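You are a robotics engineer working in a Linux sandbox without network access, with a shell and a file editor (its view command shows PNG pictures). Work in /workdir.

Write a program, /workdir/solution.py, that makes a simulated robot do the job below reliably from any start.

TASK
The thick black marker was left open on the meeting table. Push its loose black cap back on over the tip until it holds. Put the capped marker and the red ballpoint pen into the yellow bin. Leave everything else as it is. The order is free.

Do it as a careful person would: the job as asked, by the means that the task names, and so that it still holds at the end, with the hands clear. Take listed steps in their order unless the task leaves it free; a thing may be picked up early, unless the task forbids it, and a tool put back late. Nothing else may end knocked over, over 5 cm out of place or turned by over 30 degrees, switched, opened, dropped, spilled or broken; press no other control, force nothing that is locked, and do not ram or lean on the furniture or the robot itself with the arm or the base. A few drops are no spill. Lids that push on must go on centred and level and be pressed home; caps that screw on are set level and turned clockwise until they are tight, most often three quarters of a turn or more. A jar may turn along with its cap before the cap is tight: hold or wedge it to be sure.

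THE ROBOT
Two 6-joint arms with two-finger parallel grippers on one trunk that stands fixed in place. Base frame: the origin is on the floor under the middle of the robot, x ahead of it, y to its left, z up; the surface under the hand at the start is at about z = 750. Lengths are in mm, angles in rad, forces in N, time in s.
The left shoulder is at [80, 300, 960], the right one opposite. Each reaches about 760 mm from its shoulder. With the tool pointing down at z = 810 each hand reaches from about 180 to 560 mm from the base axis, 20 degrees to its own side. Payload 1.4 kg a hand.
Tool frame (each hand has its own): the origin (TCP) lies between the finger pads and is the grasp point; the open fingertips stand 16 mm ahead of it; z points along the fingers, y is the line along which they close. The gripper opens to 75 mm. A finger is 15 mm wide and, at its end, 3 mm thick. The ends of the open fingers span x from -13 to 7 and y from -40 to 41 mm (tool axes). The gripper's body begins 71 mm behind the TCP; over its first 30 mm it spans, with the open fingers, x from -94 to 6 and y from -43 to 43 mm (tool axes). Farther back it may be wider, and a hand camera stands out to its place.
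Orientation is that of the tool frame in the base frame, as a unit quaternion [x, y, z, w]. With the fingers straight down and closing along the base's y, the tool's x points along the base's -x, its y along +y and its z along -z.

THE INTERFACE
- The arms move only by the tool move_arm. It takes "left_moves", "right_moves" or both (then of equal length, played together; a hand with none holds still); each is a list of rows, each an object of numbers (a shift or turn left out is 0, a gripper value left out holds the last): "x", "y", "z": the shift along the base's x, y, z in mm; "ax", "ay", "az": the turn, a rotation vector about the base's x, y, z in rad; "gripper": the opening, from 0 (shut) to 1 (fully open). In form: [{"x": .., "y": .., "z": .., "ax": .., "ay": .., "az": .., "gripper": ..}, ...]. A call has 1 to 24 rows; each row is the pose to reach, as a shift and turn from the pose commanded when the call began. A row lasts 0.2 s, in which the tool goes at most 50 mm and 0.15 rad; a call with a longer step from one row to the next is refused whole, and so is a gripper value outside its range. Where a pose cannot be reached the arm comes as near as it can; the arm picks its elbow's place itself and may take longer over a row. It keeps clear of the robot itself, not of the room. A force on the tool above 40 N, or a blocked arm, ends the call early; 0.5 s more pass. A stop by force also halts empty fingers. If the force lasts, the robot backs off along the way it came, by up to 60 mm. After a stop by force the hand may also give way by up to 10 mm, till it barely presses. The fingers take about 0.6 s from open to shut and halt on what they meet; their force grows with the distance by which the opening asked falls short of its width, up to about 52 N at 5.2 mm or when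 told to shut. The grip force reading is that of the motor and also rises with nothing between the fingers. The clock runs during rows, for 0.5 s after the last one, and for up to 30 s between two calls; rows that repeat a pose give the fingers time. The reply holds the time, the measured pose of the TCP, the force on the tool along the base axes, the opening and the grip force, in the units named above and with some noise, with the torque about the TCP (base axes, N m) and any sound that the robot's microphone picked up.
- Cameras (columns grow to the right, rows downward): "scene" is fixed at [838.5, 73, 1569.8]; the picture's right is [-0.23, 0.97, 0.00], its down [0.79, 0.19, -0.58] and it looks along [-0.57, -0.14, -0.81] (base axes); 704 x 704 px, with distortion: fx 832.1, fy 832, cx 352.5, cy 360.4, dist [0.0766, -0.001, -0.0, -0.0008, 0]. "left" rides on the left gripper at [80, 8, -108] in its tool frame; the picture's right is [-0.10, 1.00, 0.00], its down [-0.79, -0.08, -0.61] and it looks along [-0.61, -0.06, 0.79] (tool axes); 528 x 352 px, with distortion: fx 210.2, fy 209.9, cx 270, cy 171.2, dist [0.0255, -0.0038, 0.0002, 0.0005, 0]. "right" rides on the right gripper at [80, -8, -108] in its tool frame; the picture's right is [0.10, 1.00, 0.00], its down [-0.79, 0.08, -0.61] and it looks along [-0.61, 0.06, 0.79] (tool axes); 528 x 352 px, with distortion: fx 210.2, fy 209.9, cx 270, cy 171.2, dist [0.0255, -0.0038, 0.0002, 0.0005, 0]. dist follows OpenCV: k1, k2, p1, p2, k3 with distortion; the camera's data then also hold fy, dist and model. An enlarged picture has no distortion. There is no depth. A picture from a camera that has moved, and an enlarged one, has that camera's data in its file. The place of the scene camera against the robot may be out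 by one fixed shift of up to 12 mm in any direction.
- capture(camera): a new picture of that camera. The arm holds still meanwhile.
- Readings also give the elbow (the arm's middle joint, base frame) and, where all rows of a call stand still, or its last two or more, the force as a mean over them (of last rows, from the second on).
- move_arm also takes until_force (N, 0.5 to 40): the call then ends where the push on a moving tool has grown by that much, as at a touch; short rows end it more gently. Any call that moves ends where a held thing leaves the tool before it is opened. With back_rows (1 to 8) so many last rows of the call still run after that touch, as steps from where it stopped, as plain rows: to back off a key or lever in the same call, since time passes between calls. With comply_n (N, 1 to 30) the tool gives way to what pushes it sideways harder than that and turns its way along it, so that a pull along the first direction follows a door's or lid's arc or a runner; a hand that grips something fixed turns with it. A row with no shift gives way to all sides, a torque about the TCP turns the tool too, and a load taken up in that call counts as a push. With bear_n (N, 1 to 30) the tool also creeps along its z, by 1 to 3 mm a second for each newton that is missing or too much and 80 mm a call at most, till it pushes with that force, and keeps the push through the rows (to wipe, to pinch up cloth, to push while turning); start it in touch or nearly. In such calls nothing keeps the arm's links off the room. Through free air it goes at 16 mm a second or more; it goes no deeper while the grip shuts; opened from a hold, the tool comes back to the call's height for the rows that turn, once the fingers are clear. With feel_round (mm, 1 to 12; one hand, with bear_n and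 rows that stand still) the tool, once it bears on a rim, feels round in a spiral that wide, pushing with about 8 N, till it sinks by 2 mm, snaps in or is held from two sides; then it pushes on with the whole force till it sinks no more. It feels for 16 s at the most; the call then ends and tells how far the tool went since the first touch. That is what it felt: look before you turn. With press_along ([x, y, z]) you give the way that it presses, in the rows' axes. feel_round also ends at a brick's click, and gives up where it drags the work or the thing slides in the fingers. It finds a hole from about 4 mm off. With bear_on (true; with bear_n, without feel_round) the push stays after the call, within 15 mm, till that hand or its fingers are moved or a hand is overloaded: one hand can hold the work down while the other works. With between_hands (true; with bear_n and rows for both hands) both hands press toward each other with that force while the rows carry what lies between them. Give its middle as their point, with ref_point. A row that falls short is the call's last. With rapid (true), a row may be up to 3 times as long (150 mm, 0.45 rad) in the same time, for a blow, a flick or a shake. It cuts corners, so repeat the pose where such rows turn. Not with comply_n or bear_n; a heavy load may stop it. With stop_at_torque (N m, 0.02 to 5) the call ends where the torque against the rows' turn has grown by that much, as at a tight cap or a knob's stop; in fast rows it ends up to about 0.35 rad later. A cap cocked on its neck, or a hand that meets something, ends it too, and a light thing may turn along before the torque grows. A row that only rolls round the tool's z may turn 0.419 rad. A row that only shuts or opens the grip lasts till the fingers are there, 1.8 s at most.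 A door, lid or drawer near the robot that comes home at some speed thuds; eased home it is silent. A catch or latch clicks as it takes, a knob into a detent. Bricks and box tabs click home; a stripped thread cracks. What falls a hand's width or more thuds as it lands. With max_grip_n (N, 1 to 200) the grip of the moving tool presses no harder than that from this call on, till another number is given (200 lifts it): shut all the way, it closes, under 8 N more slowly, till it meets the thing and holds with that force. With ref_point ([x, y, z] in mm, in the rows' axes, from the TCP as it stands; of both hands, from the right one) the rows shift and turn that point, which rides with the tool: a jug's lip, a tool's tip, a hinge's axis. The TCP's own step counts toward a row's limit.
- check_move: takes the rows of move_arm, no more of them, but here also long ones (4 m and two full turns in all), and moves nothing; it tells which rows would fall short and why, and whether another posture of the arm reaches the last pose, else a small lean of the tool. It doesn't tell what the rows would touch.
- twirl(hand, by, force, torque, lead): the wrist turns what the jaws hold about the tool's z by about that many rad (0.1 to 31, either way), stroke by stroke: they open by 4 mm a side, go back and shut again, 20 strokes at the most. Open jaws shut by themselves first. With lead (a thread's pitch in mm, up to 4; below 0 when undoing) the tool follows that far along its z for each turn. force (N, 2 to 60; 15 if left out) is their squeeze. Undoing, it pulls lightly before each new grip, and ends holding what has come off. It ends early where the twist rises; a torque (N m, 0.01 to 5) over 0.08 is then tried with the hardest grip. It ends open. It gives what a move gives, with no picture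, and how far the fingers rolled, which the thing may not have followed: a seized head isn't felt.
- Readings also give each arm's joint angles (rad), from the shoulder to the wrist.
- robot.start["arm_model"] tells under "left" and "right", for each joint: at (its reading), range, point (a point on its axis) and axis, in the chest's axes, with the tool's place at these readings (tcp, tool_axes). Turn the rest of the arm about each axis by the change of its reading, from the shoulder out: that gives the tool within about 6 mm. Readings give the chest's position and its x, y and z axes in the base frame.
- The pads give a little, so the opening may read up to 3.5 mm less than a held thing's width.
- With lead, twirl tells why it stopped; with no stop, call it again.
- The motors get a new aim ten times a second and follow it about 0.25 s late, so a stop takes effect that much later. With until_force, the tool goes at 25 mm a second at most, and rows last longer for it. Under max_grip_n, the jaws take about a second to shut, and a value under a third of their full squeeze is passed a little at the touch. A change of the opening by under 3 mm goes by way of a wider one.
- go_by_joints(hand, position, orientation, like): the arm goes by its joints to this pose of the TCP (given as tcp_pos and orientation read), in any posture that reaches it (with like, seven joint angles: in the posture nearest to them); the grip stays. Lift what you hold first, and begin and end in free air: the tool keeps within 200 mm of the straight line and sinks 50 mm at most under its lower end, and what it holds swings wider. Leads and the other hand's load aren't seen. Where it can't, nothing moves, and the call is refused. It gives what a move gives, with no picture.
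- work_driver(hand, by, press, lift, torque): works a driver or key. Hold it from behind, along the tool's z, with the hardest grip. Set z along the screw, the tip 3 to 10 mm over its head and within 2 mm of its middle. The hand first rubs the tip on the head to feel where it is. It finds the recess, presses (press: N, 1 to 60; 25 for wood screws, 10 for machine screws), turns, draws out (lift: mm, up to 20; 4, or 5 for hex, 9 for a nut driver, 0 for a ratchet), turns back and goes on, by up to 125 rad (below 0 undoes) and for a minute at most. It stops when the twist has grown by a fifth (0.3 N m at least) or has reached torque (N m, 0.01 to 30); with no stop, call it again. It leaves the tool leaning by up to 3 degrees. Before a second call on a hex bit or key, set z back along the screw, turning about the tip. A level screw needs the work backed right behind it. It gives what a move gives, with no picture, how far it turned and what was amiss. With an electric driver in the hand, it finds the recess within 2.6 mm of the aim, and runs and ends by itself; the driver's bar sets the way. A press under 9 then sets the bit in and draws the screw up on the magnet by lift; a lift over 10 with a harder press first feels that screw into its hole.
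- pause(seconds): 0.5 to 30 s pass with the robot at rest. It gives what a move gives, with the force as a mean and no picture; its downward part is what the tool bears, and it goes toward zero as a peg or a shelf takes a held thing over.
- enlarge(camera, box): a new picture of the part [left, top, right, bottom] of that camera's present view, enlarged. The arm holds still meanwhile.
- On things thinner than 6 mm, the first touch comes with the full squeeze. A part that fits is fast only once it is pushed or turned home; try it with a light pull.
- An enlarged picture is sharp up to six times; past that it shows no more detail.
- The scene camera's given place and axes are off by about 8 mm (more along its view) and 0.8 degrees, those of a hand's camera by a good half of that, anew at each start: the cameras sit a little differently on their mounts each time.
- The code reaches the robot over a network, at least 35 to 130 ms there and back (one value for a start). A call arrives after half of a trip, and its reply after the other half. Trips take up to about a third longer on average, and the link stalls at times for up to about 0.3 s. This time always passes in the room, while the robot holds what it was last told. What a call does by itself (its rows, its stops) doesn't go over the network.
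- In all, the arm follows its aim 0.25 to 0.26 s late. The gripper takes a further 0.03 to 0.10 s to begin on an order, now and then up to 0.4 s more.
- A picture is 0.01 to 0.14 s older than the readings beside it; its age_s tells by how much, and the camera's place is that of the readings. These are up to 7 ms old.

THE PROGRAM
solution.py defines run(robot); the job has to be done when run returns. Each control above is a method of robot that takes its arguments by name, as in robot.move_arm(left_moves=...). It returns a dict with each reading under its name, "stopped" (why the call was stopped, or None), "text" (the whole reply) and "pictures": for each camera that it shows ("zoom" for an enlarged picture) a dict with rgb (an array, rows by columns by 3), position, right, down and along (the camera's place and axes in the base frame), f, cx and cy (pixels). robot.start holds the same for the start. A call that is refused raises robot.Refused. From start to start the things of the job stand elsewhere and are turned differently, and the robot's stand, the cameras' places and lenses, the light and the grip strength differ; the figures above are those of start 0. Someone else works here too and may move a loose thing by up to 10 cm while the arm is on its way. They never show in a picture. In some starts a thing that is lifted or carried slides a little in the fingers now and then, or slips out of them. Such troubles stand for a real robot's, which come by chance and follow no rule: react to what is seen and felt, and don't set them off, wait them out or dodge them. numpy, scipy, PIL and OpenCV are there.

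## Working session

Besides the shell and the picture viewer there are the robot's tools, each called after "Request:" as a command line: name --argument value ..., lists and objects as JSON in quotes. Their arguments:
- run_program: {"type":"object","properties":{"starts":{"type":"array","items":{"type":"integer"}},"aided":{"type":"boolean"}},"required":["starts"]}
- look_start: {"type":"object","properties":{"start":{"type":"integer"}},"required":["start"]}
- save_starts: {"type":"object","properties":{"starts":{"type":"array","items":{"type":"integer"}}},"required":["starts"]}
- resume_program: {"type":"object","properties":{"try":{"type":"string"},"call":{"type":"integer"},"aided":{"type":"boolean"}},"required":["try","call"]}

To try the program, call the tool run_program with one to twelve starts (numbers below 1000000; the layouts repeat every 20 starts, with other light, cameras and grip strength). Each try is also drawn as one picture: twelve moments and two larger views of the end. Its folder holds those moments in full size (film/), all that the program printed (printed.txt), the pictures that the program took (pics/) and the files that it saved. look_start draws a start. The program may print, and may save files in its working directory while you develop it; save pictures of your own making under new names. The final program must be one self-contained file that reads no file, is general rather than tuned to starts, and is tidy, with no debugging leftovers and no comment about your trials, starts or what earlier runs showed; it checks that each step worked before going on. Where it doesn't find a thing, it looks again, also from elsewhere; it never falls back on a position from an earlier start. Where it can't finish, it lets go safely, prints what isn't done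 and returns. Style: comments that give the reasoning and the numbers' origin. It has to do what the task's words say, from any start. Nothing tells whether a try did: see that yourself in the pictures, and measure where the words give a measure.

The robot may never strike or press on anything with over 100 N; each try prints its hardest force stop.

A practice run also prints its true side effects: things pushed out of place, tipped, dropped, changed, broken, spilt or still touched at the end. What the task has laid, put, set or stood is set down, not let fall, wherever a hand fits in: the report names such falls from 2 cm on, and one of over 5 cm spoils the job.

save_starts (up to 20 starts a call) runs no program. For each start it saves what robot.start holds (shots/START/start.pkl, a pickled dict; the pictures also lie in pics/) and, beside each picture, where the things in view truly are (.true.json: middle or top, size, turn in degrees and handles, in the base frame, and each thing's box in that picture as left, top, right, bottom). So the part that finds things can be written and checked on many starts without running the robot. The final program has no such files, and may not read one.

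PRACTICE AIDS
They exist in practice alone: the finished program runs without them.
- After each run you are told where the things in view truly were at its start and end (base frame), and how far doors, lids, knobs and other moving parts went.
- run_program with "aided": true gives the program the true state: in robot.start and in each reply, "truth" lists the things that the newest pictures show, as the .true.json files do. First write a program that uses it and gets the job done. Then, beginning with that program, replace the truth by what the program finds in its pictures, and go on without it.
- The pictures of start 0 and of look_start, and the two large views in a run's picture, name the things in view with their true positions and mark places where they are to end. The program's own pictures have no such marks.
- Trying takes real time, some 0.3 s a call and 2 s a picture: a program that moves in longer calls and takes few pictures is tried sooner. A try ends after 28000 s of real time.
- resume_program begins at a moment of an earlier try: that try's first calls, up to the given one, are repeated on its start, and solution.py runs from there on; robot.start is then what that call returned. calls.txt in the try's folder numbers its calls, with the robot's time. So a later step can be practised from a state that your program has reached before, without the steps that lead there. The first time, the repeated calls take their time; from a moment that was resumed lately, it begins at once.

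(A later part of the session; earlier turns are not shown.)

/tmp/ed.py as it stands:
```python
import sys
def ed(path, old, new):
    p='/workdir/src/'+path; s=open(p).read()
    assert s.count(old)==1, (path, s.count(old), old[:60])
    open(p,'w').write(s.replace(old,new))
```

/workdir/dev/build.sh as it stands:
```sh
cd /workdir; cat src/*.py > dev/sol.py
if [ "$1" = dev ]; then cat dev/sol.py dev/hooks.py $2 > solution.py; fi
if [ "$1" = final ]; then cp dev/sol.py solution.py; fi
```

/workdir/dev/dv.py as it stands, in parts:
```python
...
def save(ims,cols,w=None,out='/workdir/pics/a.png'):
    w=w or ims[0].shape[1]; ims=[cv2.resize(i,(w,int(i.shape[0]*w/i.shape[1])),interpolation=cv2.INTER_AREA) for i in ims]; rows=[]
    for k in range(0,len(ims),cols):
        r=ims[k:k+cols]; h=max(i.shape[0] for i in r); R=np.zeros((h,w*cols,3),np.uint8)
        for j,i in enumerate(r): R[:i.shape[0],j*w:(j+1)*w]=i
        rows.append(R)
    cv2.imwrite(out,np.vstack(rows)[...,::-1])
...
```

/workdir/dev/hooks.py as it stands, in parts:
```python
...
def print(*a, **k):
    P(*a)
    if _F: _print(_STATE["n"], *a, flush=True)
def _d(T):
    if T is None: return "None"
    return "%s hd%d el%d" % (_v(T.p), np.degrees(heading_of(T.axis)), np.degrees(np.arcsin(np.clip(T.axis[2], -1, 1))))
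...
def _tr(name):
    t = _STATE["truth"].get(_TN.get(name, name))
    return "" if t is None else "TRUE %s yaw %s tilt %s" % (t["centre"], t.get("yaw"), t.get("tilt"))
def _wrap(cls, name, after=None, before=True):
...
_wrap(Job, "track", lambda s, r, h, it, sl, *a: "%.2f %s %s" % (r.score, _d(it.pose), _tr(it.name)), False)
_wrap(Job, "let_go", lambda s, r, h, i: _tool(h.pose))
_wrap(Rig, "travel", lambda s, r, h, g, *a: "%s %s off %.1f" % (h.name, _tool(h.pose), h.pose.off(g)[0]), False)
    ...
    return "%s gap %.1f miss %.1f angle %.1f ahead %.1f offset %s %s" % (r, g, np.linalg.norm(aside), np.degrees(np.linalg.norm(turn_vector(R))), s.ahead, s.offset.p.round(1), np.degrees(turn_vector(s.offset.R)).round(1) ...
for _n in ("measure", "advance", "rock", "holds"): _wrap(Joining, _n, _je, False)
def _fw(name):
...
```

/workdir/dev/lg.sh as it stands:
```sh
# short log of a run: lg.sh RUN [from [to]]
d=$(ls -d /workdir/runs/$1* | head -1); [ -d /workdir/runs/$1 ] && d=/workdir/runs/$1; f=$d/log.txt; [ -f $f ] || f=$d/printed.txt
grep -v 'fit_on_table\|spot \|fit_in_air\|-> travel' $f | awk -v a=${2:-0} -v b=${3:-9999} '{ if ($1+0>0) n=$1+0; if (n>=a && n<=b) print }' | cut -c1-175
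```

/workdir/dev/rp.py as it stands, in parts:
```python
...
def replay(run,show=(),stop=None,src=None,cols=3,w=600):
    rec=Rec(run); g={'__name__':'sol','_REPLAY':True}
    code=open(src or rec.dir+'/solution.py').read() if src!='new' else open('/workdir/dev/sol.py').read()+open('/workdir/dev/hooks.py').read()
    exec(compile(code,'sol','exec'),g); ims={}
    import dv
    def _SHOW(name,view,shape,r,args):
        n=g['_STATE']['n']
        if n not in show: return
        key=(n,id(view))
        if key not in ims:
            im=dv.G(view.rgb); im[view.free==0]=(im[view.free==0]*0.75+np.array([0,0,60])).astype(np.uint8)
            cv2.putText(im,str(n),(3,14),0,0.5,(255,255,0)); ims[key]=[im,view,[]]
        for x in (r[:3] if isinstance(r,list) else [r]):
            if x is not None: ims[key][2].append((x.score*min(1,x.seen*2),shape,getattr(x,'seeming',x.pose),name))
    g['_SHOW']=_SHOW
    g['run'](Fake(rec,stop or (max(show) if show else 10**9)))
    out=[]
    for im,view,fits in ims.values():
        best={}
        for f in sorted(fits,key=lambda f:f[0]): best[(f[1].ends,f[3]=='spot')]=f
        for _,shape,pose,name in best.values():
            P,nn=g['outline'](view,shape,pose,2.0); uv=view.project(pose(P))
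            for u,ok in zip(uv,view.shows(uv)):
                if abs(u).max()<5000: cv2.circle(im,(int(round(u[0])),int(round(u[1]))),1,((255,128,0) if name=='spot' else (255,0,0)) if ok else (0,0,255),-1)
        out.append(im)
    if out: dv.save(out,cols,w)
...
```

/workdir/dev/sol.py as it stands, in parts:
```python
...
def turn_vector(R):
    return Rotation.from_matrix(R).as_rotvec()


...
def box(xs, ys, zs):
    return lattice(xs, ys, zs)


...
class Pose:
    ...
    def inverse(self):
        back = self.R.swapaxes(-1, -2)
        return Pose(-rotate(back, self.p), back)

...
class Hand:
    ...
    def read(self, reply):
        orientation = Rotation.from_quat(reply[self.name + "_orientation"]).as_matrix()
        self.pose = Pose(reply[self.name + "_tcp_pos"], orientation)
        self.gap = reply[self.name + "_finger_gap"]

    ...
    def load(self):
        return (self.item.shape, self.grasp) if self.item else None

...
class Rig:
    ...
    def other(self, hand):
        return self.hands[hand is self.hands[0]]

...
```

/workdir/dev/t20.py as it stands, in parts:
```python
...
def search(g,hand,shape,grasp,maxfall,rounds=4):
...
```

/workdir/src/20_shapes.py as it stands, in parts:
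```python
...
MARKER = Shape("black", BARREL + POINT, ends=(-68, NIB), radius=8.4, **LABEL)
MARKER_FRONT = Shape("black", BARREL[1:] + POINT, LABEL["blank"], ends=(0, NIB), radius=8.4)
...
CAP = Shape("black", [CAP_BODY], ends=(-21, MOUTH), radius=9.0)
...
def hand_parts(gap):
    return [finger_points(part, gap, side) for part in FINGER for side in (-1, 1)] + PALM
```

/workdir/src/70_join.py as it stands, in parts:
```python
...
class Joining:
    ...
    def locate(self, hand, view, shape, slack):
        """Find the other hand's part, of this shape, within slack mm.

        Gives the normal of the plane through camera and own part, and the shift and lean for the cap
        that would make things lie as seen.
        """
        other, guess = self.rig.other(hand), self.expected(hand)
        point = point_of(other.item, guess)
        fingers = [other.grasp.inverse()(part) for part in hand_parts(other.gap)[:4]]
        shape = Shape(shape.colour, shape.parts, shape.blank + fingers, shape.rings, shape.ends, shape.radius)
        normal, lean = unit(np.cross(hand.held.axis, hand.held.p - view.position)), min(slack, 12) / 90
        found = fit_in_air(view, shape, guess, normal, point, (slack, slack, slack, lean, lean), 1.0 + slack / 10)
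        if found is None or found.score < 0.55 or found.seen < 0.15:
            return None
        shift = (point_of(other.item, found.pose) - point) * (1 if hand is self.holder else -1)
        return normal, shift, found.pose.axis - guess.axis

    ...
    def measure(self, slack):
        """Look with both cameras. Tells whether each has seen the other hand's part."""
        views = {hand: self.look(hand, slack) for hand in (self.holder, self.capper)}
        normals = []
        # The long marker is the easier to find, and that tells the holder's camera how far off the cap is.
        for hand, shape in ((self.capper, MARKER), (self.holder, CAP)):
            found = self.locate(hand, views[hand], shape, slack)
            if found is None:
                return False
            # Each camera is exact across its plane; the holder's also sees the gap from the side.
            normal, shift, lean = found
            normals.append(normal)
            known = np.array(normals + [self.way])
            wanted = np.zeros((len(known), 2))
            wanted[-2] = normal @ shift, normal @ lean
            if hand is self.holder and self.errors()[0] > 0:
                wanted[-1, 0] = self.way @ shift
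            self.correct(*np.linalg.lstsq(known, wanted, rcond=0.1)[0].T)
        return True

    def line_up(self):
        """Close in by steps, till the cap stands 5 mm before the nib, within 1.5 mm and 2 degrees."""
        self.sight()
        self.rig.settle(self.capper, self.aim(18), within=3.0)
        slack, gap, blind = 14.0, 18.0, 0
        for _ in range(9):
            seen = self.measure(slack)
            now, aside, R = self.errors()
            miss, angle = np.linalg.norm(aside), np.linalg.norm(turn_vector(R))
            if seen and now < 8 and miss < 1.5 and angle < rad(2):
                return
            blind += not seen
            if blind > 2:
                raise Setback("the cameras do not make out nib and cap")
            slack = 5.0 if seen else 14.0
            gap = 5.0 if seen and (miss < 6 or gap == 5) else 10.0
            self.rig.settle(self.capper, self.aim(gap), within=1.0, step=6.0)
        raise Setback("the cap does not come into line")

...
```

```bash
cd /workdir && cat > /tmp/e1.py <<'EOF'
import sys; sys.path.insert(0,'/tmp')
from ed import ed
ed('70_join.py','''        fingers = [other.grasp.inverse()(part) for part in hand_parts(other.gap)[:4]]
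''','''        # Black fingers on black plastic leave no outline, and where they lie on it is 3 mm unsure.
        fingers = [other.grasp.inverse()((part[:, None] + box((-3, 3), (-1, 1), (-3, 3))).reshape(-1, 3))
                   for part in hand_parts(other.gap)[:4]]
''')
ed('70_join.py','''found.score < 0.55 or found.seen < 0.15''','''found.score < 0.65 or found.seen < 0.15''')
ed('70_join.py','''((self.capper, MARKER), (self.holder, CAP))''','''((self.capper, MARKER if slack < 10 else MARKER_FRONT), (self.holder, CAP))''')
EOF
python3 /tmp/e1.py; bash dev/build.sh; cd dev; (python3 t30.py 0 > /tmp/o0.txt 2>&1 & python3 t30.py 1 > /tmp/o1.txt 2>&1; wait); cat /tmp/o0.txt /tmp/o1.txt
```

```text
011_start10 1 1.1s [-10.4  13.8  22. ] -> True [-10.   12.3  25.3] [9.4 4.2] -> [-6.9 11.2 23.5] [10.1  4.3] | final [-6.5 11.8 21.9] [9.9 4. ] 1.00/1.00 1.00/1.00 0.95/1.00 0.96/0.59 0.95/1.00
011_start4 1 0.8s [-16.4   0.6   3.8] -> True [-17.7  -1.2   5. ] [2.4 5.1] -> [-16.7  -2.2   4. ] [2.3 5.1] | final [-17.1  -0.8   2.7] [2.2 5.9] 1.00/1.00 1.00/1.00 0.91/0.64 0.93/0.54 0.91/0.63
015_start1 1 0.8s [-10.   -0.9  -1.3] -> True [-11.7  -1.8  -0.1] [3.7 1.5] -> [-11.1  -1.4   0.1] [3.4 1.6] | final [-10.5  -2.2   1.5] [3.5 1.4] 1.00/1.00 1.00/1.00 0.82/1.00 0.96/0.51 0.84/1.00
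015_start12 1 0.6s [-10.8   9.1   0.8] -> True [-13.8   8.6   4.7] [6.5 0.7] -> [-12.3   9.    4.9] [6.4 0.5] | final [-12.7   7.6   4.4] [6.1 1.1] 1.00/1.00 1.00/1.00 0.94/0.96 0.99/0.48 0.94/0.95
015_start14 1 0.9s [-12.4  -2.2   8.9] -> True [-10.2  -1.6   7.3] [2.1 1.2] -> [-9.9 -1.8  7.3] [2.2 1.5] | final [-8.5 -0.5  8.5] [1.9 1. ] 1.00/1.00 0.99/1.00 0.99/1.00 0.93/0.58 0.99/1.00
015_start16 1 0.7s [-9.7  4.1 -6.2] -> True [-11.7   3.4  -4.6] [5.4 0.5] -> [-10.    2.5  -4.1] [5.2 0.8] | final [-12.5   3.   -2.8] [5.4 0.8] 1.00/1.00 1.00/1.00 0.97/1.00 0.99/0.46 0.96/1.00
015_start18 1 0.7s [-1.9 25.6  2.1] -> True [-8.1 21.4  8.3] [3.3 2.4] -> [-6.8 21.3  8.8] [3.3 2.1] | final - 1.00/1.00 0.99/1.00 0.98/1.00 0.99/0.48 0.95/1.00
015_start3 1 0.8s [ -5.  -14.3   4.3] -> True [ -6.7 -17.6   3.8] [0.8 7.6] -> [ -6.5 -19.3   5.9] [0.9 8.3] | final [ -3.4 -17.4   1.9] [0.1 7.1] 1.00/1.00 1.00/1.00 0.86/1.00 0.95/0.59 0.86/1.00
011_start3 1 0.3s [5.  5.5 9.3] -> True [ 4.2  7.  11.1] [ 0.2 -4.1] -> [ 5.2  8.1 10.8] [ 0.2 -4.2] | final [ 8.1  7.7 10.6] [ 0.2 -4.4] 0.99/0.91 0.99/0.92 0.88/0.72 0.99/0.39 0.88/0.70
011_start7 1 1.0s [-2.6 20.8 -7. ] -> True [-5.1 19.6 -4.7] [3.3 1.4] -> [-4.  19.6 -4.2] [3.2 0.9] | final [-6.4 17.7 -2.3] [2.6 0.4] 1.00/0.98 1.00/0.98 0.98/1.00 1.00/0.43 0.98/1.00
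015_start10 1 1.0s [-8.4 13.9 21.1] -> True [-9.7 12.6 26.3] [9.6 3.8] -> [-6.9 11.6 25.5] [9.4 3.8] | final [-8.9 11.3 23.5] [8.2 3.3] 1.00/1.00 1.00/1.00 0.95/1.00 0.96/0.60 0.93/1.00
015_start13 1 0.9s [-5.5 15.4 29.8] -> True [-5.  15.6 31.1] [4.6 0.9] -> [-3.6 16.2 31.2] [5.  0.4] | final - 1.00/1.00 1.00/1.00 0.85/1.00 0.96/0.59 0.82/1.00
015_start15 1 0.8s [-8.6  7.8 -6.4] -> True [-10.    7.2  -5.7] [4.7 1.2] -> [-8.   6.5 -5. ] [4.3 1.2] | final [-10.4   6.5  -4.9] [4.2 1.6] 0.99/1.00 0.99/1.00 0.89/1.00 0.99/0.45 0.88/1.00
015_start17 1 1.2s [ 0.4 32.1  3.1] -> True [-8.6 26.7  9.9] [2.6 5.4] -> [-7.  26.5 10.5] [2.8 4.7] | final - 1.00/1.00 1.00/1.00 0.82/1.00 0.97/0.51 0.80/1.00
015_start17 2 1.0s [-6.8 30.8  2. ] -> True [-14.3  27.2   7.6] [1.8 2.7] -> [-12.8  27.7   8.4] [1.9 1.6] | final - 1.00/1.00 1.00/1.00 0.85/1.00 0.99/0.46 0.83/1.00
015_start17 3 1.2s [-10.1  32.7  -5.7] -> True [-15.   29.1  -0.3] [3.6 3.2] -> [-12.6  28.7   0.4] [3.4 2.6] | final - 1.00/0.96 1.00/0.96 0.83/1.00 1.00/0.43 0.83/1.00
015_start17 4 0.5s [ 0.8 38.8 -2.5] -> True [-6.7 34.6  2.7] [1.5 5. ] -> [-5.2 34.1  3. ] [1.4 4.2] | final - 1.00/1.00 1.00/1.00 0.91/1.00 1.00/0.45 0.90/1.00
015_start17 5 0.8s [-0.4 30.3  3.6] -> True [-7.3 26.8  9. ] [2.1 2.6] -> [-6.1 27.4  9.8] [2.3 1.9] | final [-1.8 31.9  4.8] [-15.9  -8.1] 1.00/1.00 1.00/1.00 0.87/1.00 0.93/0.58 0.84/1.00
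015_start17 6 0.5s [11.3 38.5 -2. ] -> True [ 3.8 37.5 -1.4] [-14.8  -5. ] -> [ 4.4 40.2 -1.2] [-16.6  -4.8] | final - 1.00/1.00 1.00/1.00 0.95/1.00 0.81/0.58 0.92/1.00
015_start17 7 0.5s [ 1.9 38.2 -4. ] -> True [-2.1 36.7 -2.8] [-3.9  1. ] -> [-1.2 36.2 -2.4] [-4.3  0.6] | final [-2.6 36.9 -3.7] [-4.  -0.8] 1.00/1.00 1.00/1.00 0.99/1.00 1.00/0.45 0.97/1.00
015_start19 1 0.5s [-0.2 29.4 -4. ] -> True [-8.2 26.9  1.9] [6.5 4.9] -> [-6.1 26.   2.3] [6.5 4.3] | final - 1.00/1.00 1.00/1.00 0.94/1.00 0.99/0.46 0.92/1.00
015_start19 2 0.6s [-2.9 25.4 -3. ] -> True [-9.6 23.5  2.8] [5.6 3.7] -> [-8.4 23.   3. ] [5.6 3.1] | final - 1.00/1.00 1.00/1.00 0.97/1.00 0.99/0.45 0.95/1.00
```

```bash
cd /workdir/dev && python3 -c "
import pickle,dv
ims=pickle.load(open('/tmp/ims0.pkl','rb'))+pickle.load(open('/tmp/ims1.pkl','rb'))
dv.save(ims,6,300)
"; cat dv.py
```

```text
from sol import *
import pickle,glob,json
def G(im,gm=0.55): return np.ascontiguousarray((255*(np.asarray(im)/255.)**gm).astype(np.uint8))
def draw(im,view,shape,pose,col=(255,0,0),sp=1.5):
    P,n=outline(view,shape,pose,sp); uv=view.project(pose(P))
    for u,ok in zip(uv,view.shows(uv)):
        if abs(u).max()<5000: cv2.circle(im,(int(round(u[0])),int(round(u[1]))),0 if im.shape[1]<600 and view.scale(pose.p)<3 else 1,col if ok else (0,0,255),-1)
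def save(ims,cols,w=None,out='/workdir/pics/a.png'):
    w=w or ims[0].shape[1]; ims=[cv2.resize(i,(w,int(i.shape[0]*w/i.shape[1])),interpolation=cv2.INTER_AREA) for i in ims]; rows=[]
    for k in range(0,len(ims),cols):
        r=ims[k:k+cols]; h=max(i.shape[0] for i in r); R=np.zeros((h,w*cols,3),np.uint8)
        for j,i in enumerate(r): R[:i.shape[0],j*w:(j+1)*w]=i
        rows.append(R)
    cv2.imwrite(out,np.vstack(rows)[...,::-1])
def loadpic(f):
    p=json.load(open(f[:-4]+'.json')); p['rgb']=cv2.imread(f)[...,::-1]; return p
def toolpose(pic,h):
    A=np.array([pic[k] for k in ('right','down','along')]); R=Rotation.from_matrix(A.T@np.array(CAMERA_AXES[h])).as_matrix()
    return Pose(np.array(pic['position'])-R@CAMERA_AT[h],R)
```

View /workdir/pics/a.png

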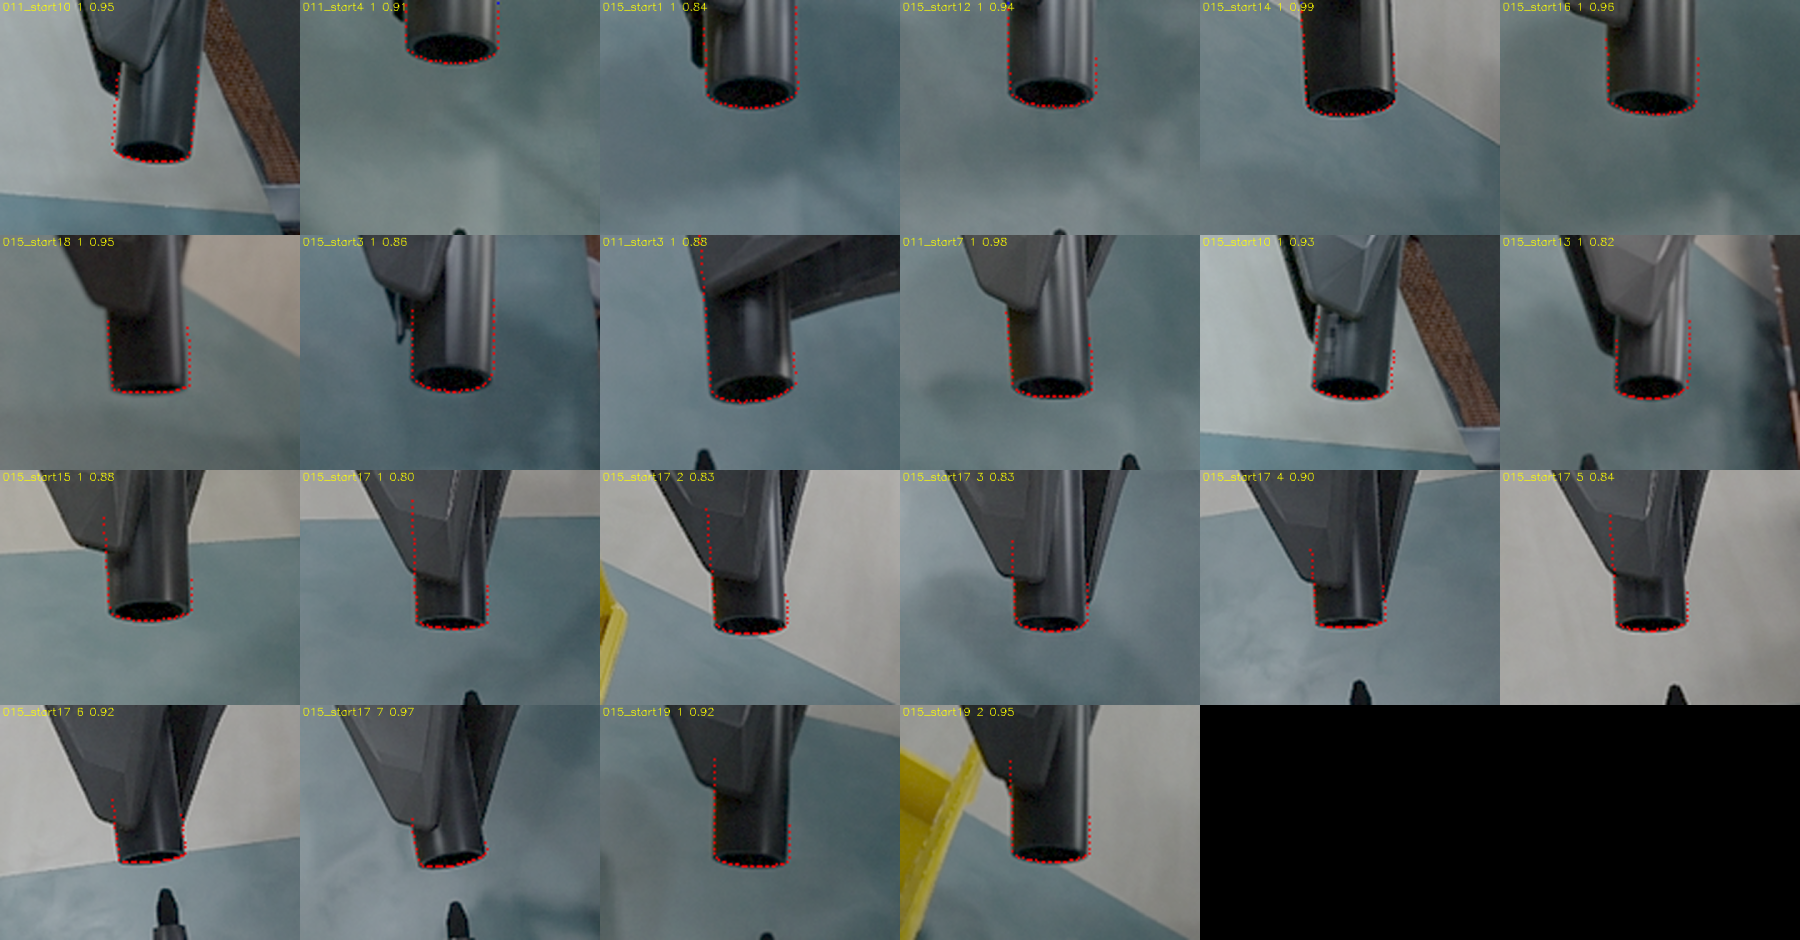

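```bash
cd /workdir && cat > /tmp/e1.py <<'EOF'
import sys; sys.path.insert(0,'/tmp')
from ed import ed
ed('70_join.py','''            slack = 5.0 if seen else 14.0
''','''            slack = 5.0 if seen else slack + 9
''')
EOF
python3 /tmp/e1.py
python3 - <<'EOF'
p='/workdir/dev/hooks.py'; s=open(p).read()
s=s.replace('for _n in ("measure", "advance", "rock", "holds")','for _n in ("sight", "measure", "advance", "rock", "holds")')
s=s.replace('_wrap(Job, "let_go"','_wrap(Job, "measure_bin", lambda s, r, h, sl: "%s %s tilt %s %s" % (r, _d(s.bin), np.degrees(turn_vector(h.tilt)).round(1), _tr("parts bin")), False)\n_wrap(Job, "let_go"')
open(p,'w').write(s)
EOF
bash dev/build.sh dev; python3 -c "import solution"
```

```text
(no output)
```

Request:
run_program --starts '[15,17,19,23,30,34]' --aided true

```text
start 15: the program ran to its end; ended at 360 s after 217 calls; force stops 0; side effects: none; picture: runs/016_start15/film.png
truly, at the start (base frame, mm): permanent marker middle [319.0, 102.0, 758.0], turned -97.0 degrees; parts bin middle [546.0, -59.0, 805.0], turned 23.0 degrees; ballpoint pen middle [374.0, -237.0, 755.0], turned -70.0 degrees; red pen button middle [308.0, -262.0, 755.0], slid to -0.0 (shut 0.0, open 5.0); pencil middle [460.0, 169.0, 754.0], turned -85.0 degrees; marker cap middle [301.0, -100.0, 771.0], turned -90.0 degrees; ballpoint pen middle [570.0, 595.0, 755.0], turned 169.0 degrees; cable box lid middle [706.0, -100.0, 748.0], turned to -0.0 degrees (shut 0.0, open 105.0); clear pen button middle [584.0, 665.0, 755.0], slid to -0.0 (shut 0.0, open 5.0); ballpoint pen middle [657.0, 618.0, 755.0], turned 26.0 degrees
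truly, at the end (base frame, mm): permanent marker middle [568.0, -101.0, 765.0], turned 116.0 degrees; parts bin middle [546.0, -59.0, 805.0], turned 23.0 degrees; ballpoint pen middle [548.0, -69.0, 761.0], turned -61.0 degrees; pencil middle [460.0, 169.0, 754.0], turned -85.0 degrees; red pen button middle [487.0, -104.0, 761.0], slid to -0.0 (shut 0.0, open 5.0); marker cap middle [617.0, -78.0, 764.0], turned -64.0 degrees; cable box lid middle [706.0, -100.0, 748.0], turned to -0.0 degrees (shut 0.0, open 105.0)
truly, parts that move: red pen button slides from 0 (shut) to 5 (open) mm: -0 at the start, -0 to -0 on the way, -0 at the end; cable box lid turns from 0 (shut) to 105 (open) degrees: -0 at the start, -0 to -0 on the way, -0 at the end; clear pen button slides from 0 (shut) to 5 (open) mm: -0 at the start, -0 to -0 on the way, -0 at the end; white pen button slides from 0 (shut) to 5 (open) mm: -0 at the start, -0 to -0 on the way, -0 at the end
166 Setback: the cap has come off.
167 Setback: no hand can get at the marker.
168 Setback: no hand can get at the marker.
174 Setback: no hand can get at the marker.
177 Setback: no hand can get at the marker.
180 Setback: no hand can get at the marker.
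185 Setback: no hand can get at the marker.
206 Setback: no hand can get at the marker.
209 Setback: no hand can get at the marker.
215 Setback: no hand can get at the marker.
217 Not done: the cap is not on the marker.

start 17: the program ran to its end; ended at 262 s after 161 calls; force stops 0; side effects: none; picture: runs/016_start17/film.png
truly, at the start (base frame, mm): permanent marker middle [319.0, 202.0, 758.0], turned -97.0 degrees; parts bin middle [509.0, 26.0, 805.0], turned -174.0 degrees; ballpoint pen middle [374.0, -137.0, 755.0], turned -70.0 degrees; pencil middle [460.0, 269.0, 754.0], turned -85.0 degrees; red pen button middle [308.0, -162.0, 755.0], slid to -0.0 (shut 0.0, open 5.0); marker cap middle [301.0, 0.0, 771.0], turned -90.0 degrees; usb charger middle [704.0, 55.0, 685.0], turned -90.0 degrees; cable box lid middle [706.0, 0.0, 748.0], turned to -0.0 degrees (shut 0.0, open 105.0)
truly, at the end (base frame, mm): permanent marker middle [519.0, -5.0, 765.0], turned -80.0 degrees; parts bin middle [505.0, 20.0, 805.0], turned -172.0 degrees; ballpoint pen middle [513.0, 53.0, 761.0], turned -78.0 degrees; pencil middle [460.0, 269.0, 754.0], turned -85.0 degrees; red pen button middle [444.0, 37.0, 761.0], slid to -0.0 (shut 0.0, open 5.0); marker cap middle [465.0, -16.0, 764.0], turned 100.0 degrees; usb charger middle [704.0, 55.0, 685.0], turned -90.0 degrees; cable box lid middle [706.0, 0.0, 748.0], turned to -0.0 degrees (shut 0.0, open 105.0)
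truly, parts that move: red pen button slides from 0 (shut) to 5 (open) mm: -0 at the start, -0 to -0 on the way, -0 at the end; cable box lid turns from 0 (shut) to 105 (open) degrees: -0 at the start, -0 to -0 on the way, -0 at the end
144 Setback: the bin has been moved.

start 19: the program ran to its end; ended at 248 s after 153 calls; force stops 0; side effects: none; picture: runs/016_start19/film.png
truly, at the start (base frame, mm): permanent marker middle [319.0, 202.0, 758.0], turned -97.0 degrees; parts bin middle [492.0, 53.0, 805.0], turned -86.0 degrees; ballpoint pen middle [374.0, -137.0, 755.0], turned -70.0 degrees; pencil middle [460.0, 269.0, 754.0], turned -85.0 degrees; red pen button middle [308.0, -162.0, 755.0], slid to -0.0 (shut 0.0, open 5.0); marker cap middle [301.0, 0.0, 771.0], turned -90.0 degrees; cable box lid middle [706.0, 0.0, 748.0], turned to -0.0 degrees (shut 0.0, open 105.0)
truly, at the end (base frame, mm): permanent marker middle [546.0, 49.0, 765.0], turned -178.0 degrees; parts bin middle [483.0, 49.0, 805.0], turned -87.0 degrees; ballpoint pen middle [514.0, 62.0, 761.0], turned 3.0 degrees; pencil middle [460.0, 269.0, 754.0], turned -85.0 degrees; marker cap middle [544.0, 104.0, 766.0], turned -178.0 degrees; red pen button middle [519.0, -8.0, 761.0], slid to -0.0 (shut 0.0, open 5.0); usb charger middle [704.0, 55.0, 685.0], turned -90.0 degrees; cable box lid middle [706.0, 0.0, 748.0], turned to -0.0 degrees (shut 0.0, open 105.0)
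truly, parts that move: red pen button slides from 0 (shut) to 5 (open) mm: -0 at the start, -0 to -0 on the way, -0 at the end; cable box lid turns from 0 (shut) to 105 (open) degrees: -0 at the start, -0 to -0 on the way, -0 at the end

start 23: the program ran to its end; ended at 273 s after 162 calls; force stops 0; side effects: none; picture: runs/016_start23/film.png
truly, at the start (base frame, mm): permanent marker middle [369.0, 102.0, 758.0], turned -97.0 degrees; parts bin middle [617.0, -105.0, 805.0], turned 4.0 degrees; ballpoint pen middle [424.0, -237.0, 755.0], turned -70.0 degrees; red pen button middle [358.0, -262.0, 755.0], slid to -0.0 (shut 0.0, open 5.0); pencil middle [510.0, 169.0, 754.0], turned -85.0 degrees; marker cap middle [351.0, -100.0, 771.0], turned -90.0 degrees; ballpoint pen middle [620.0, 595.0, 755.0], turned 169.0 degrees; cable box lid middle [756.0, -100.0, 748.0], turned to -0.0 degrees (shut 0.0, open 105.0)
truly, at the end (base frame, mm): permanent marker middle [632.0, -105.0, 765.0], turned 142.0 degrees; parts bin middle [616.0, -101.0, 805.0], turned 4.0 degrees; ballpoint pen middle [631.0, -77.0, 761.0], turned -36.0 degrees; pencil middle [510.0, 169.0, 754.0], turned -85.0 degrees; marker cap middle [600.0, -149.0, 765.0], turned -38.0 degrees; red pen button middle [590.0, -134.0, 761.0], slid to -0.0 (shut 0.0, open 5.0); cable box lid middle [756.0, -100.0, 748.0], turned to -0.0 degrees (shut 0.0, open 105.0)
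truly, parts that move: red pen button slides from 0 (shut) to 5 (open) mm: -0 at the start, -0 to -0 on the way, -0 at the end; cable box lid turns from 0 (shut) to 105 (open) degrees: -0 at the start, -0 to -0 on the way, -0 at the end

start 30: the program ran to its end; ended at 249 s after 143 calls; force stops 0; side effects: none; picture: runs/016_start30/film.png
truly, at the start (base frame, mm): permanent marker middle [369.0, 202.0, 758.0], turned -97.0 degrees; parts bin middle [557.0, -6.0, 805.0], turned -4.0 degrees; ballpoint pen middle [424.0, -137.0, 755.0], turned -70.0 degrees; pencil middle [510.0, 269.0, 754.0], turned -85.0 degrees; red pen button middle [358.0, -162.0, 755.0], slid to -0.0 (shut 0.0, open 5.0); marker cap middle [351.0, 0.0, 771.0], turned -90.0 degrees
truly, at the end (base frame, mm): permanent marker middle [547.0, -57.0, 764.0], turned 75.0 degrees; parts bin middle [559.0, -12.0, 805.0], turned -1.0 degrees; ballpoint pen middle [574.0, 24.0, 761.0], turned -86.0 degrees; pencil middle [510.0, 269.0, 754.0], turned -85.0 degrees; red pen button middle [504.0, 18.0, 761.0], slid to -0.0 (shut 0.0, open 5.0); marker cap middle [600.0, -70.0, 764.0], turned -105.0 degrees
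truly, parts that move: red pen button slides from 0 (shut) to 5 (open) mm: -0 at the start, -0 to -0 on the way, -0 at the end; cable box lid turns from 0 (shut) to 105 (open) degrees: -0 at the start, -0 to -0 on the way, -0 at the end

start 34: the program ran to its end; ended at 256 s after 163 calls; force stops 0; side effects: none; picture: runs/016_start34/film.png
truly, at the start (base frame, mm): permanent marker middle [319.0, 102.0, 758.0], turned -97.0 degrees; parts bin middle [564.0, -99.0, 805.0], turned 6.0 degrees; ballpoint pen middle [374.0, -237.0, 755.0], turned -70.0 degrees; red pen button middle [308.0, -262.0, 755.0], slid to -0.0 (shut 0.0, open 5.0); pencil middle [460.0, 169.0, 754.0], turned -85.0 degrees; marker cap middle [301.0, -100.0, 771.0], turned -90.0 degrees; ballpoint pen middle [570.0, 595.0, 755.0], turned 169.0 degrees; cable box lid middle [706.0, -100.0, 748.0], turned to -0.0 degrees (shut 0.0, open 105.0); ballpoint pen middle [657.0, 618.0, 755.0], turned 26.0 degrees; clear pen button middle [584.0, 665.0, 755.0], slid to -0.0 (shut 0.0, open 5.0)
truly, at the end (base frame, mm): permanent marker middle [575.0, -79.0, 765.0], turned -94.0 degrees; parts bin middle [564.0, -99.0, 805.0], turned 6.0 degrees; ballpoint pen middle [570.0, -63.0, 761.0], turned -94.0 degrees; pencil middle [460.0, 169.0, 754.0], turned -85.0 degrees; marker cap middle [521.0, -76.0, 764.0], turned 86.0 degrees; red pen button middle [500.0, -58.0, 761.0], slid to -0.0 (shut 0.0, open 5.0); cable box lid middle [706.0, -100.0, 748.0], turned to -0.0 degrees (shut 0.0, open 105.0)
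truly, parts that move: red pen button slides from 0 (shut) to 5 (open) mm: -0 at the start, -0 to -0 on the way, -0 at the end; cable box lid turns from 0 (shut) to 105 (open) degrees: -0 at the start, -0 to -0 on the way, -0 at the end; clear pen button slides from 0 (shut) to 5 (open) mm: -0 at the start, -0 to -0 on the way, -0 at the end
```

```bash
cd /workdir && bash dev/lg.sh 016_start15 135 170; cd dev; python3 rp.py 016_start15 166 w=900 cols=1 > /dev/null; python3 t26.py 016
```

```text
135  208.4   -> let_go [324.6 224.7 816.7] hd-81 lean22
135  208.4 put_away marker
135  208.4 find marker
136  208.4   -> confirm True [325.3 238.3 751.2] hd-81 el0 TRUE [329.0, 243.0, 759.0] yaw 10.0 tilt 90
136  208.4 pick marker left grasp [-38.4 0.0 18.9] hd180 el14 lim 11
141  226.8   -> track 0.96 [323.6 239.7 752.5] hd-81 el0 TRUE [329.0, 243.0, 759.0] yaw 10.0 tilt 90
143  228.7   -> track 0.92 [325.1 241.0 753.4] hd-81 el0 TRUE [329.0, 243.0, 759.0] yaw 10.0 tilt 90
145  232.0   -> touch_down [319.9 284.2 765.1] hd98 lean15 vs goal [1.  1.7 3.4] F [-0.8, -0.2, 6.8]
147  235.9   -> shut left 15.7
149  237.6   -> check_grasp left True grasp [-38.6 -1.1 22.6] hd-178 el16 held [324.5 241.4 806.8] hd-82 el-1 TRUE [327.0, 242.0, 813.0] yaw 9.0 tilt 90
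149  237.6 put_away marker
149  237.6    place_in_bin left [-3.7 -41.9 22.2] hd-6 el-6 room 13.8
152  245.2   -> check_grasp left True grasp [-38.5 -0.2 22.8] hd-179 el16 held [512.7 -43.1 901.1] hd18 el-7 TRUE [508.0, -49.0, 914.0] yaw -80.0 tilt 95
153  245.2   -> measure_bin True [548.2 -58.0 742.2] hd22 el0 tilt [4.9 3.1 0. ] TRUE [546.0, -59.0, 805.0] yaw 23.0 tilt 0
153  245.2 put_away marker
153  245.2    place_in_bin left [1.4 -41.6 21.8] hd3 el-6 room 9.0
156  247.2   -> check_grasp left True grasp [-38.4 -0.2 22.7] hd-179 el16 held [500.9 -38.1 893.6] hd27 el-6 TRUE [495.0, -45.0, 907.0] yaw -70.0 tilt 95
157  247.2   -> measure_bin True [552.9 -51.4 737.1] hd21 el0 tilt [1.3 3.2 0. ] TRUE [546.0, -59.0, 805.0] yaw 23.0 tilt 0
163  255.9   -> touch_down [533.4 -106.2 772.6] hd-145 lean30 vs goal [ 4.  -3.4 -0.1] F [-1.1, 1.5, 1.9]
163  255.9 let_go left [-63.  58. 135.]
164  257.1   -> grip left 29.6
165  259.6   -> let_go [467.4 -47.9 895.0] hd-145 lean29
165  259.6 put_away marker
165  259.6 find marker
166  259.6 Setback: the cap has come off.
166  259.6 recover
166  259.6 put_cap_on
166  259.6 find marker
167  259.6   -> confirm True [546.2 -85.4 765.0] hd-152 el0 TRUE [568.0, -101.0, 765.0] yaw 116.0 tilt 90
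167  259.6 Setback: no hand can get at the marker.
167  259.6 recover
167  259.6 put_cap_on
167  259.6 find marker
168  259.6   -> confirm True [596.4 -57.9 765.1] hd-150 el0 TRUE [568.0, -101.0, 765.0] yaw 116.0 tilt 90
168  259.6 Setback: no hand can get at the marker.
168  259.6 recover
168  259.6 put_cap_on
168  259.6 find marker
169  259.6   -> confirm False [596.4 -57.9 765.1] hd-150 el0 TRUE [568.0, -101.0, 765.0] yaw 116.0 tilt 90
169  259.6 overlook [596. -58. 750.]
016_start17 34 right bin [ 4. -1.] 0.0 ask {}  grip z 788.3 elbow 1.07
016_start17 35 right bin [-8. -5.] 2.0 ask {'x': -46, 'y': -46, 'z': 140}   z 905.2 elbow 1.30
016_start19 33 right bin [-8. -6.] -1.0 ask {'x': -40, 'y': -42, 'z': 141}   z 897.5 elbow 1.16
016_start30 104 right bin [ 0. -7.] 3.0 ask {'x': 22, 'y': -46, 'z': 25}   z 934.1 elbow 1.73
016_start30 140 left bin [3. 1.] 0.0 ask {}  grip z 782.3 elbow 0.95
0.55 0.7 6 err pct [ 4.9 17.5 22.2 23.1] dz [-21.9  -2.1  -1.4]
0.7 0.9 29 err pct [ 5.7  8.2 11.4 21.3] dz [-15.6   0.9  10.2]
0.9 1.3 58 err pct [ 5.1 11.3 16.3 30.5] dz [-20.3   0.3  11.8]
1.3 3 400 err pct [ 4.2  7.  10.4 26. ] dz [-10.3   0.1   7.6]
```

View /workdir/pics/a.png

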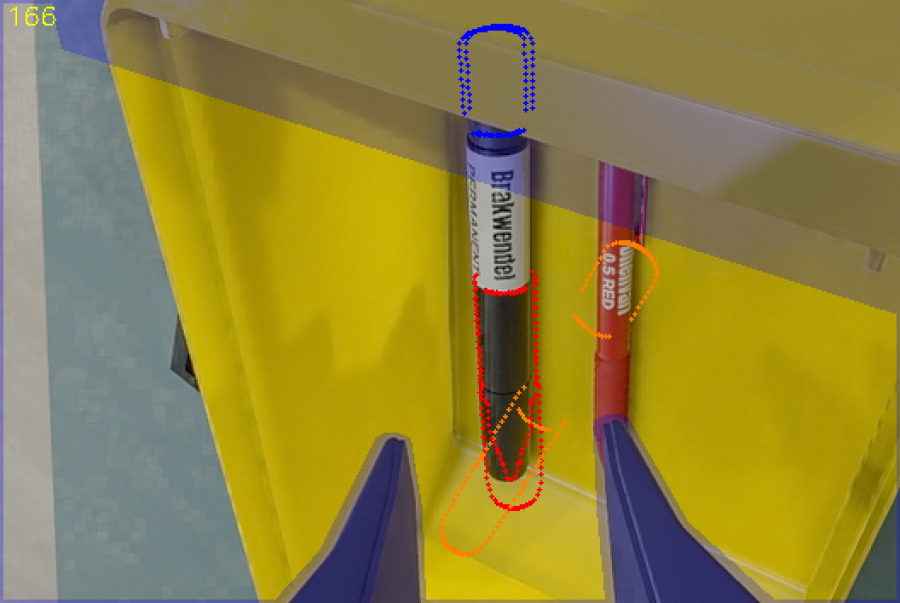

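```bash
cd /workdir && grep -A14 "^165.*find marker" runs/016_start15/log.txt | cut -c1-200; python3 - <<'EOF'
import glob,re,numpy as np
rows=[]
for f in glob.glob('/workdir/runs/01[156]_*/log.txt'):
    for l in open(f):
        m=re.search(r'check_grasp (\w+) True .* held \[(.*?)\].* TRUE \[(.*?)\]',l)
        if m:
            p=np.array(m[2].split(),float); t=np.array(m[3].split(','),float); sh=np.array([80,300 if m[1]=='left' else -300])
            rows.append((np.linalg.norm(p[:2]-sh),*(t-p)))
rows=np.array(rows)
for lo,hi in ((0,300),(300,400),(400,500),(500,700)):
    r=rows[(rows[:,0]>lo)&(rows[:,0]<hi)]
    print(lo,hi,len(r),'dz',np.percentile(r[:,3],[0,5,25,50,75,95,100]).round(1))
dz=[]
for f in glob.glob('/workdir/runs/01[156]_*/log.txt'):
    for l in open(f):
        m=re.search(r'(confirm True|track [\d.]+) \[(.*?)\].* TRUE \[(.*?)\]',l)
        if m:
            p=np.array(m[2].split(),float); t=np.array(m[3].split(','),float); dz.append((p[0],p[2]-t[2]))
dz=np.array(dz)
for lo,hi in ((0,440),(440,700)):
    r=dz[(dz[:,0]>lo)&(dz[:,0]<hi)]; print(lo,len(r),np.percentile(r[:,1],[0,5,25,50,75,95,100]).round(1))
EOF
grep -h "measure_bin" runs/016*/log.txt | cut -c1-160
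```

```text
165  259.6 find marker
166  259.6         spot black (-68, 75.0) 0.60/1.00 [585.7 -57.5 763.8] hd2 el0 v [ 9.1  3.5 -0.6 -3.8  0.1  0.6]
166  259.6         spot black (-68, 75.0) 0.59/0.57 [555.6 -80.0 764.3] hd-141 el0 v [-1.5 11.5 -0.1 -3.8  0.5 -0.2]
166  259.6         fit_on_table black (-68, 75.0) 0.45/1.00 [585.4 -58.7 763.7] hd1 el0 v [-0.3 -1.2 -0.  -0.8 -0.4  0.2]
166  259.6         fit_on_table black (-68, 75.0) 0.44/0.58 [555.9 -79.7 764.4] hd-144 el0 v [ 0.3  0.3  0.1 -3.   0.3 -0.5]
166  259.6         fit_on_table black (-68, 75.0) 0.28/0.67 [572.8 -93.8 764.2] hd25 el0 v [-0.4 -1.1 -0.2  0.1 -0.4  0.4]
166  259.6         fit_on_table black (-68, 75.0) 0.43/1.00 [592.8 -59.1 764.0] hd-179 el0 v [ 0.1 -1.9  0.3 -1.8 -0.6 -0.3]
166  259.6         fit_on_table black (-68, 75.0) 0.67/0.59 [548.5 -85.0 764.2] hd28 el0 v [-1.7 -0.7 -0.2 -9.6  0.4 -0.6]
166  259.6         fit_on_table black (-68, 75.0) 0.30/0.68 [580.0 -89.7 764.6] hd-150 el0 v [ 0.5 -0.1  0.2  3.5 -0.3  0.2]
166  259.6         fit_on_table black (-68, 68.0) 0.80/0.54 [545.9 -84.1 765.1] hd27 el0 v [-2.6  0.9  0.9 -1.2  0.3 -1. ]
166  259.6 Setback: the cap has come off.
166  259.6 recover
166  259.6 put_cap_on
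166  259.6 find marker
167  259.6         spot black (-68, 68.0) 0.70/0.62 [541.9 -67.3 764.4] hd-170 el0 v [ 5.4 -9.4  0.   3.  -0.2  0.1]
0 300 62 dz [-4.3 -0.6  2.1  4.2  7.1 10.2 11.2]
300 400 84 dz [-20.8  -8.3  -0.7   3.1   4.9   7.6  11.9]
400 500 29 dz [-15.1 -12.2  -4.   -0.6   3.3   5.8   6.8]
500 700 36 dz [-26.   -8.3  -1.4   2.1   7.1  12.8  13.4]
0 259 [-12.3  -9.4  -6.7  -4.8  -1.9   3.    8.9]
440 45 [-6.1 -3.9 -1.4 -0.4  0.6  2.7  3.4]
  4    7.2   -> measure_bin True [543.6 -59.4 746.3] hd23 el0 tilt [ 1.1 -2.7  0. ] TRUE [546.0, -59.0, 805.0] yaw 23.0 tilt 0
 26   42.1   -> measure_bin True [544.2 -53.7 748.5] hd24 el0 tilt [ 0.1 -1.6  0. ] TRUE [546.0, -59.0, 805.0] yaw 23.0 tilt 0
153  245.2   -> measure_bin True [548.2 -58.0 742.2] hd22 el0 tilt [4.9 3.1 0. ] TRUE [546.0, -59.0, 805.0] yaw 23.0 tilt 0
157  247.2   -> measure_bin True [552.9 -51.4 737.1] hd21 el0 tilt [1.3 3.2 0. ] TRUE [546.0, -59.0, 805.0] yaw 23.0 tilt 0
  3    5.7   -> measure_bin True [492.3 19.1 742.0] hd-175 el0 tilt [ 1.9 -1.7  0. ] TRUE [509.0, 26.0, 805.0] yaw -174.0 tilt 0
 24   40.6   -> measure_bin True [504.3 41.2 751.4] hd-174 el0 tilt [ 2.2 -2.6  0. ] TRUE [509.0, 26.0, 805.0] yaw -174.0 tilt 0
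 28   44.6   -> measure_bin True [508.0 36.5 759.3] hd-174 el0 tilt [ 3.1 -2.7  0. ] TRUE [509.0, 26.0, 805.0] yaw -174.0 tilt 0
148  237.4   -> measure_bin True [510.9 24.0 753.4] hd-172 el0 tilt [ 1.6 -1.5  0. ] TRUE [505.0, 20.0, 805.0] yaw -172.0 tilt 0
153  246.8   -> measure_bin True [505.8 19.3 745.3] hd-173 el0 tilt [2.3 2.4 0. ] TRUE [505.0, 20.0, 805.0] yaw -172.0 tilt 0
  4    8.2   -> measure_bin True [497.1 55.0 749.1] hd-88 el0 tilt [-0.1  0.4  0. ] TRUE [492.0, 53.0, 805.0] yaw -86.0 tilt 0
 26   43.1   -> measure_bin True [490.3 65.9 755.3] hd-87 el0 tilt [ 4.2 -0.5  0. ] TRUE [492.0, 53.0, 805.0] yaw -86.0 tilt 0
139  222.3   -> measure_bin True [489.4 46.6 752.4] hd-89 el0 tilt [1.4 1.2 0. ] TRUE [484.0, 48.0, 805.0] yaw -87.0 tilt 0
  4    8.2   -> measure_bin True [634.8 -102.2 748.1] hd5 el0 tilt [-1.5  5.8  0. ] TRUE [617.0, -105.0, 805.0] yaw 4.0 tilt 0
 27   49.8   -> measure_bin True [619.9 -97.8 745.2] hd7 el0 tilt [-1.4  2.2  0. ] TRUE [617.0, -105.0, 805.0] yaw 4.0 tilt 0
152  256.3   -> measure_bin True [619.5 -103.5 745.4] hd7 el0 tilt [-0.8  1.3  0. ] TRUE [617.0, -103.0, 805.0] yaw 4.0 tilt 0
  4   10.7   -> measure_bin True [555.1 -16.8 749.8] hd-6 el0 tilt [3.6 1.7 0. ] TRUE [557.0, -6.0, 805.0] yaw -4.0 tilt 0
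 26   50.8   -> measure_bin True [557.8 -6.6 750.6] hd-6 el0 tilt [3.  0.9 0. ] TRUE [557.0, -6.0, 805.0] yaw -4.0 tilt 0
133  229.3   -> measure_bin True [553.7 -32.6 753.3] hd-3 el0 tilt [-1.2 -6.   0. ] TRUE [557.0, -13.0, 805.0] yaw -1.0 tilt 0
  3    5.5   -> measure_bin True [574.6 -95.9 752.5] hd6 el0 tilt [-1.2  2.1  0. ] TRUE [564.0, -99.0, 805.0] yaw 6.0 tilt 0
 24   39.7   -> measure_bin True [564.0 -91.0 748.6] hd7 el0 tilt [-1.7 -0.6  0. ] TRUE [564.0, -99.0, 805.0] yaw 6.0 tilt 0
153  239.3   -> measure_bin True [566.7 -94.0 747.8] hd7 el0 tilt [-1.  -0.2  0. ] TRUE [564.0, -99.0, 805.0] yaw 6.0 tilt 0
```

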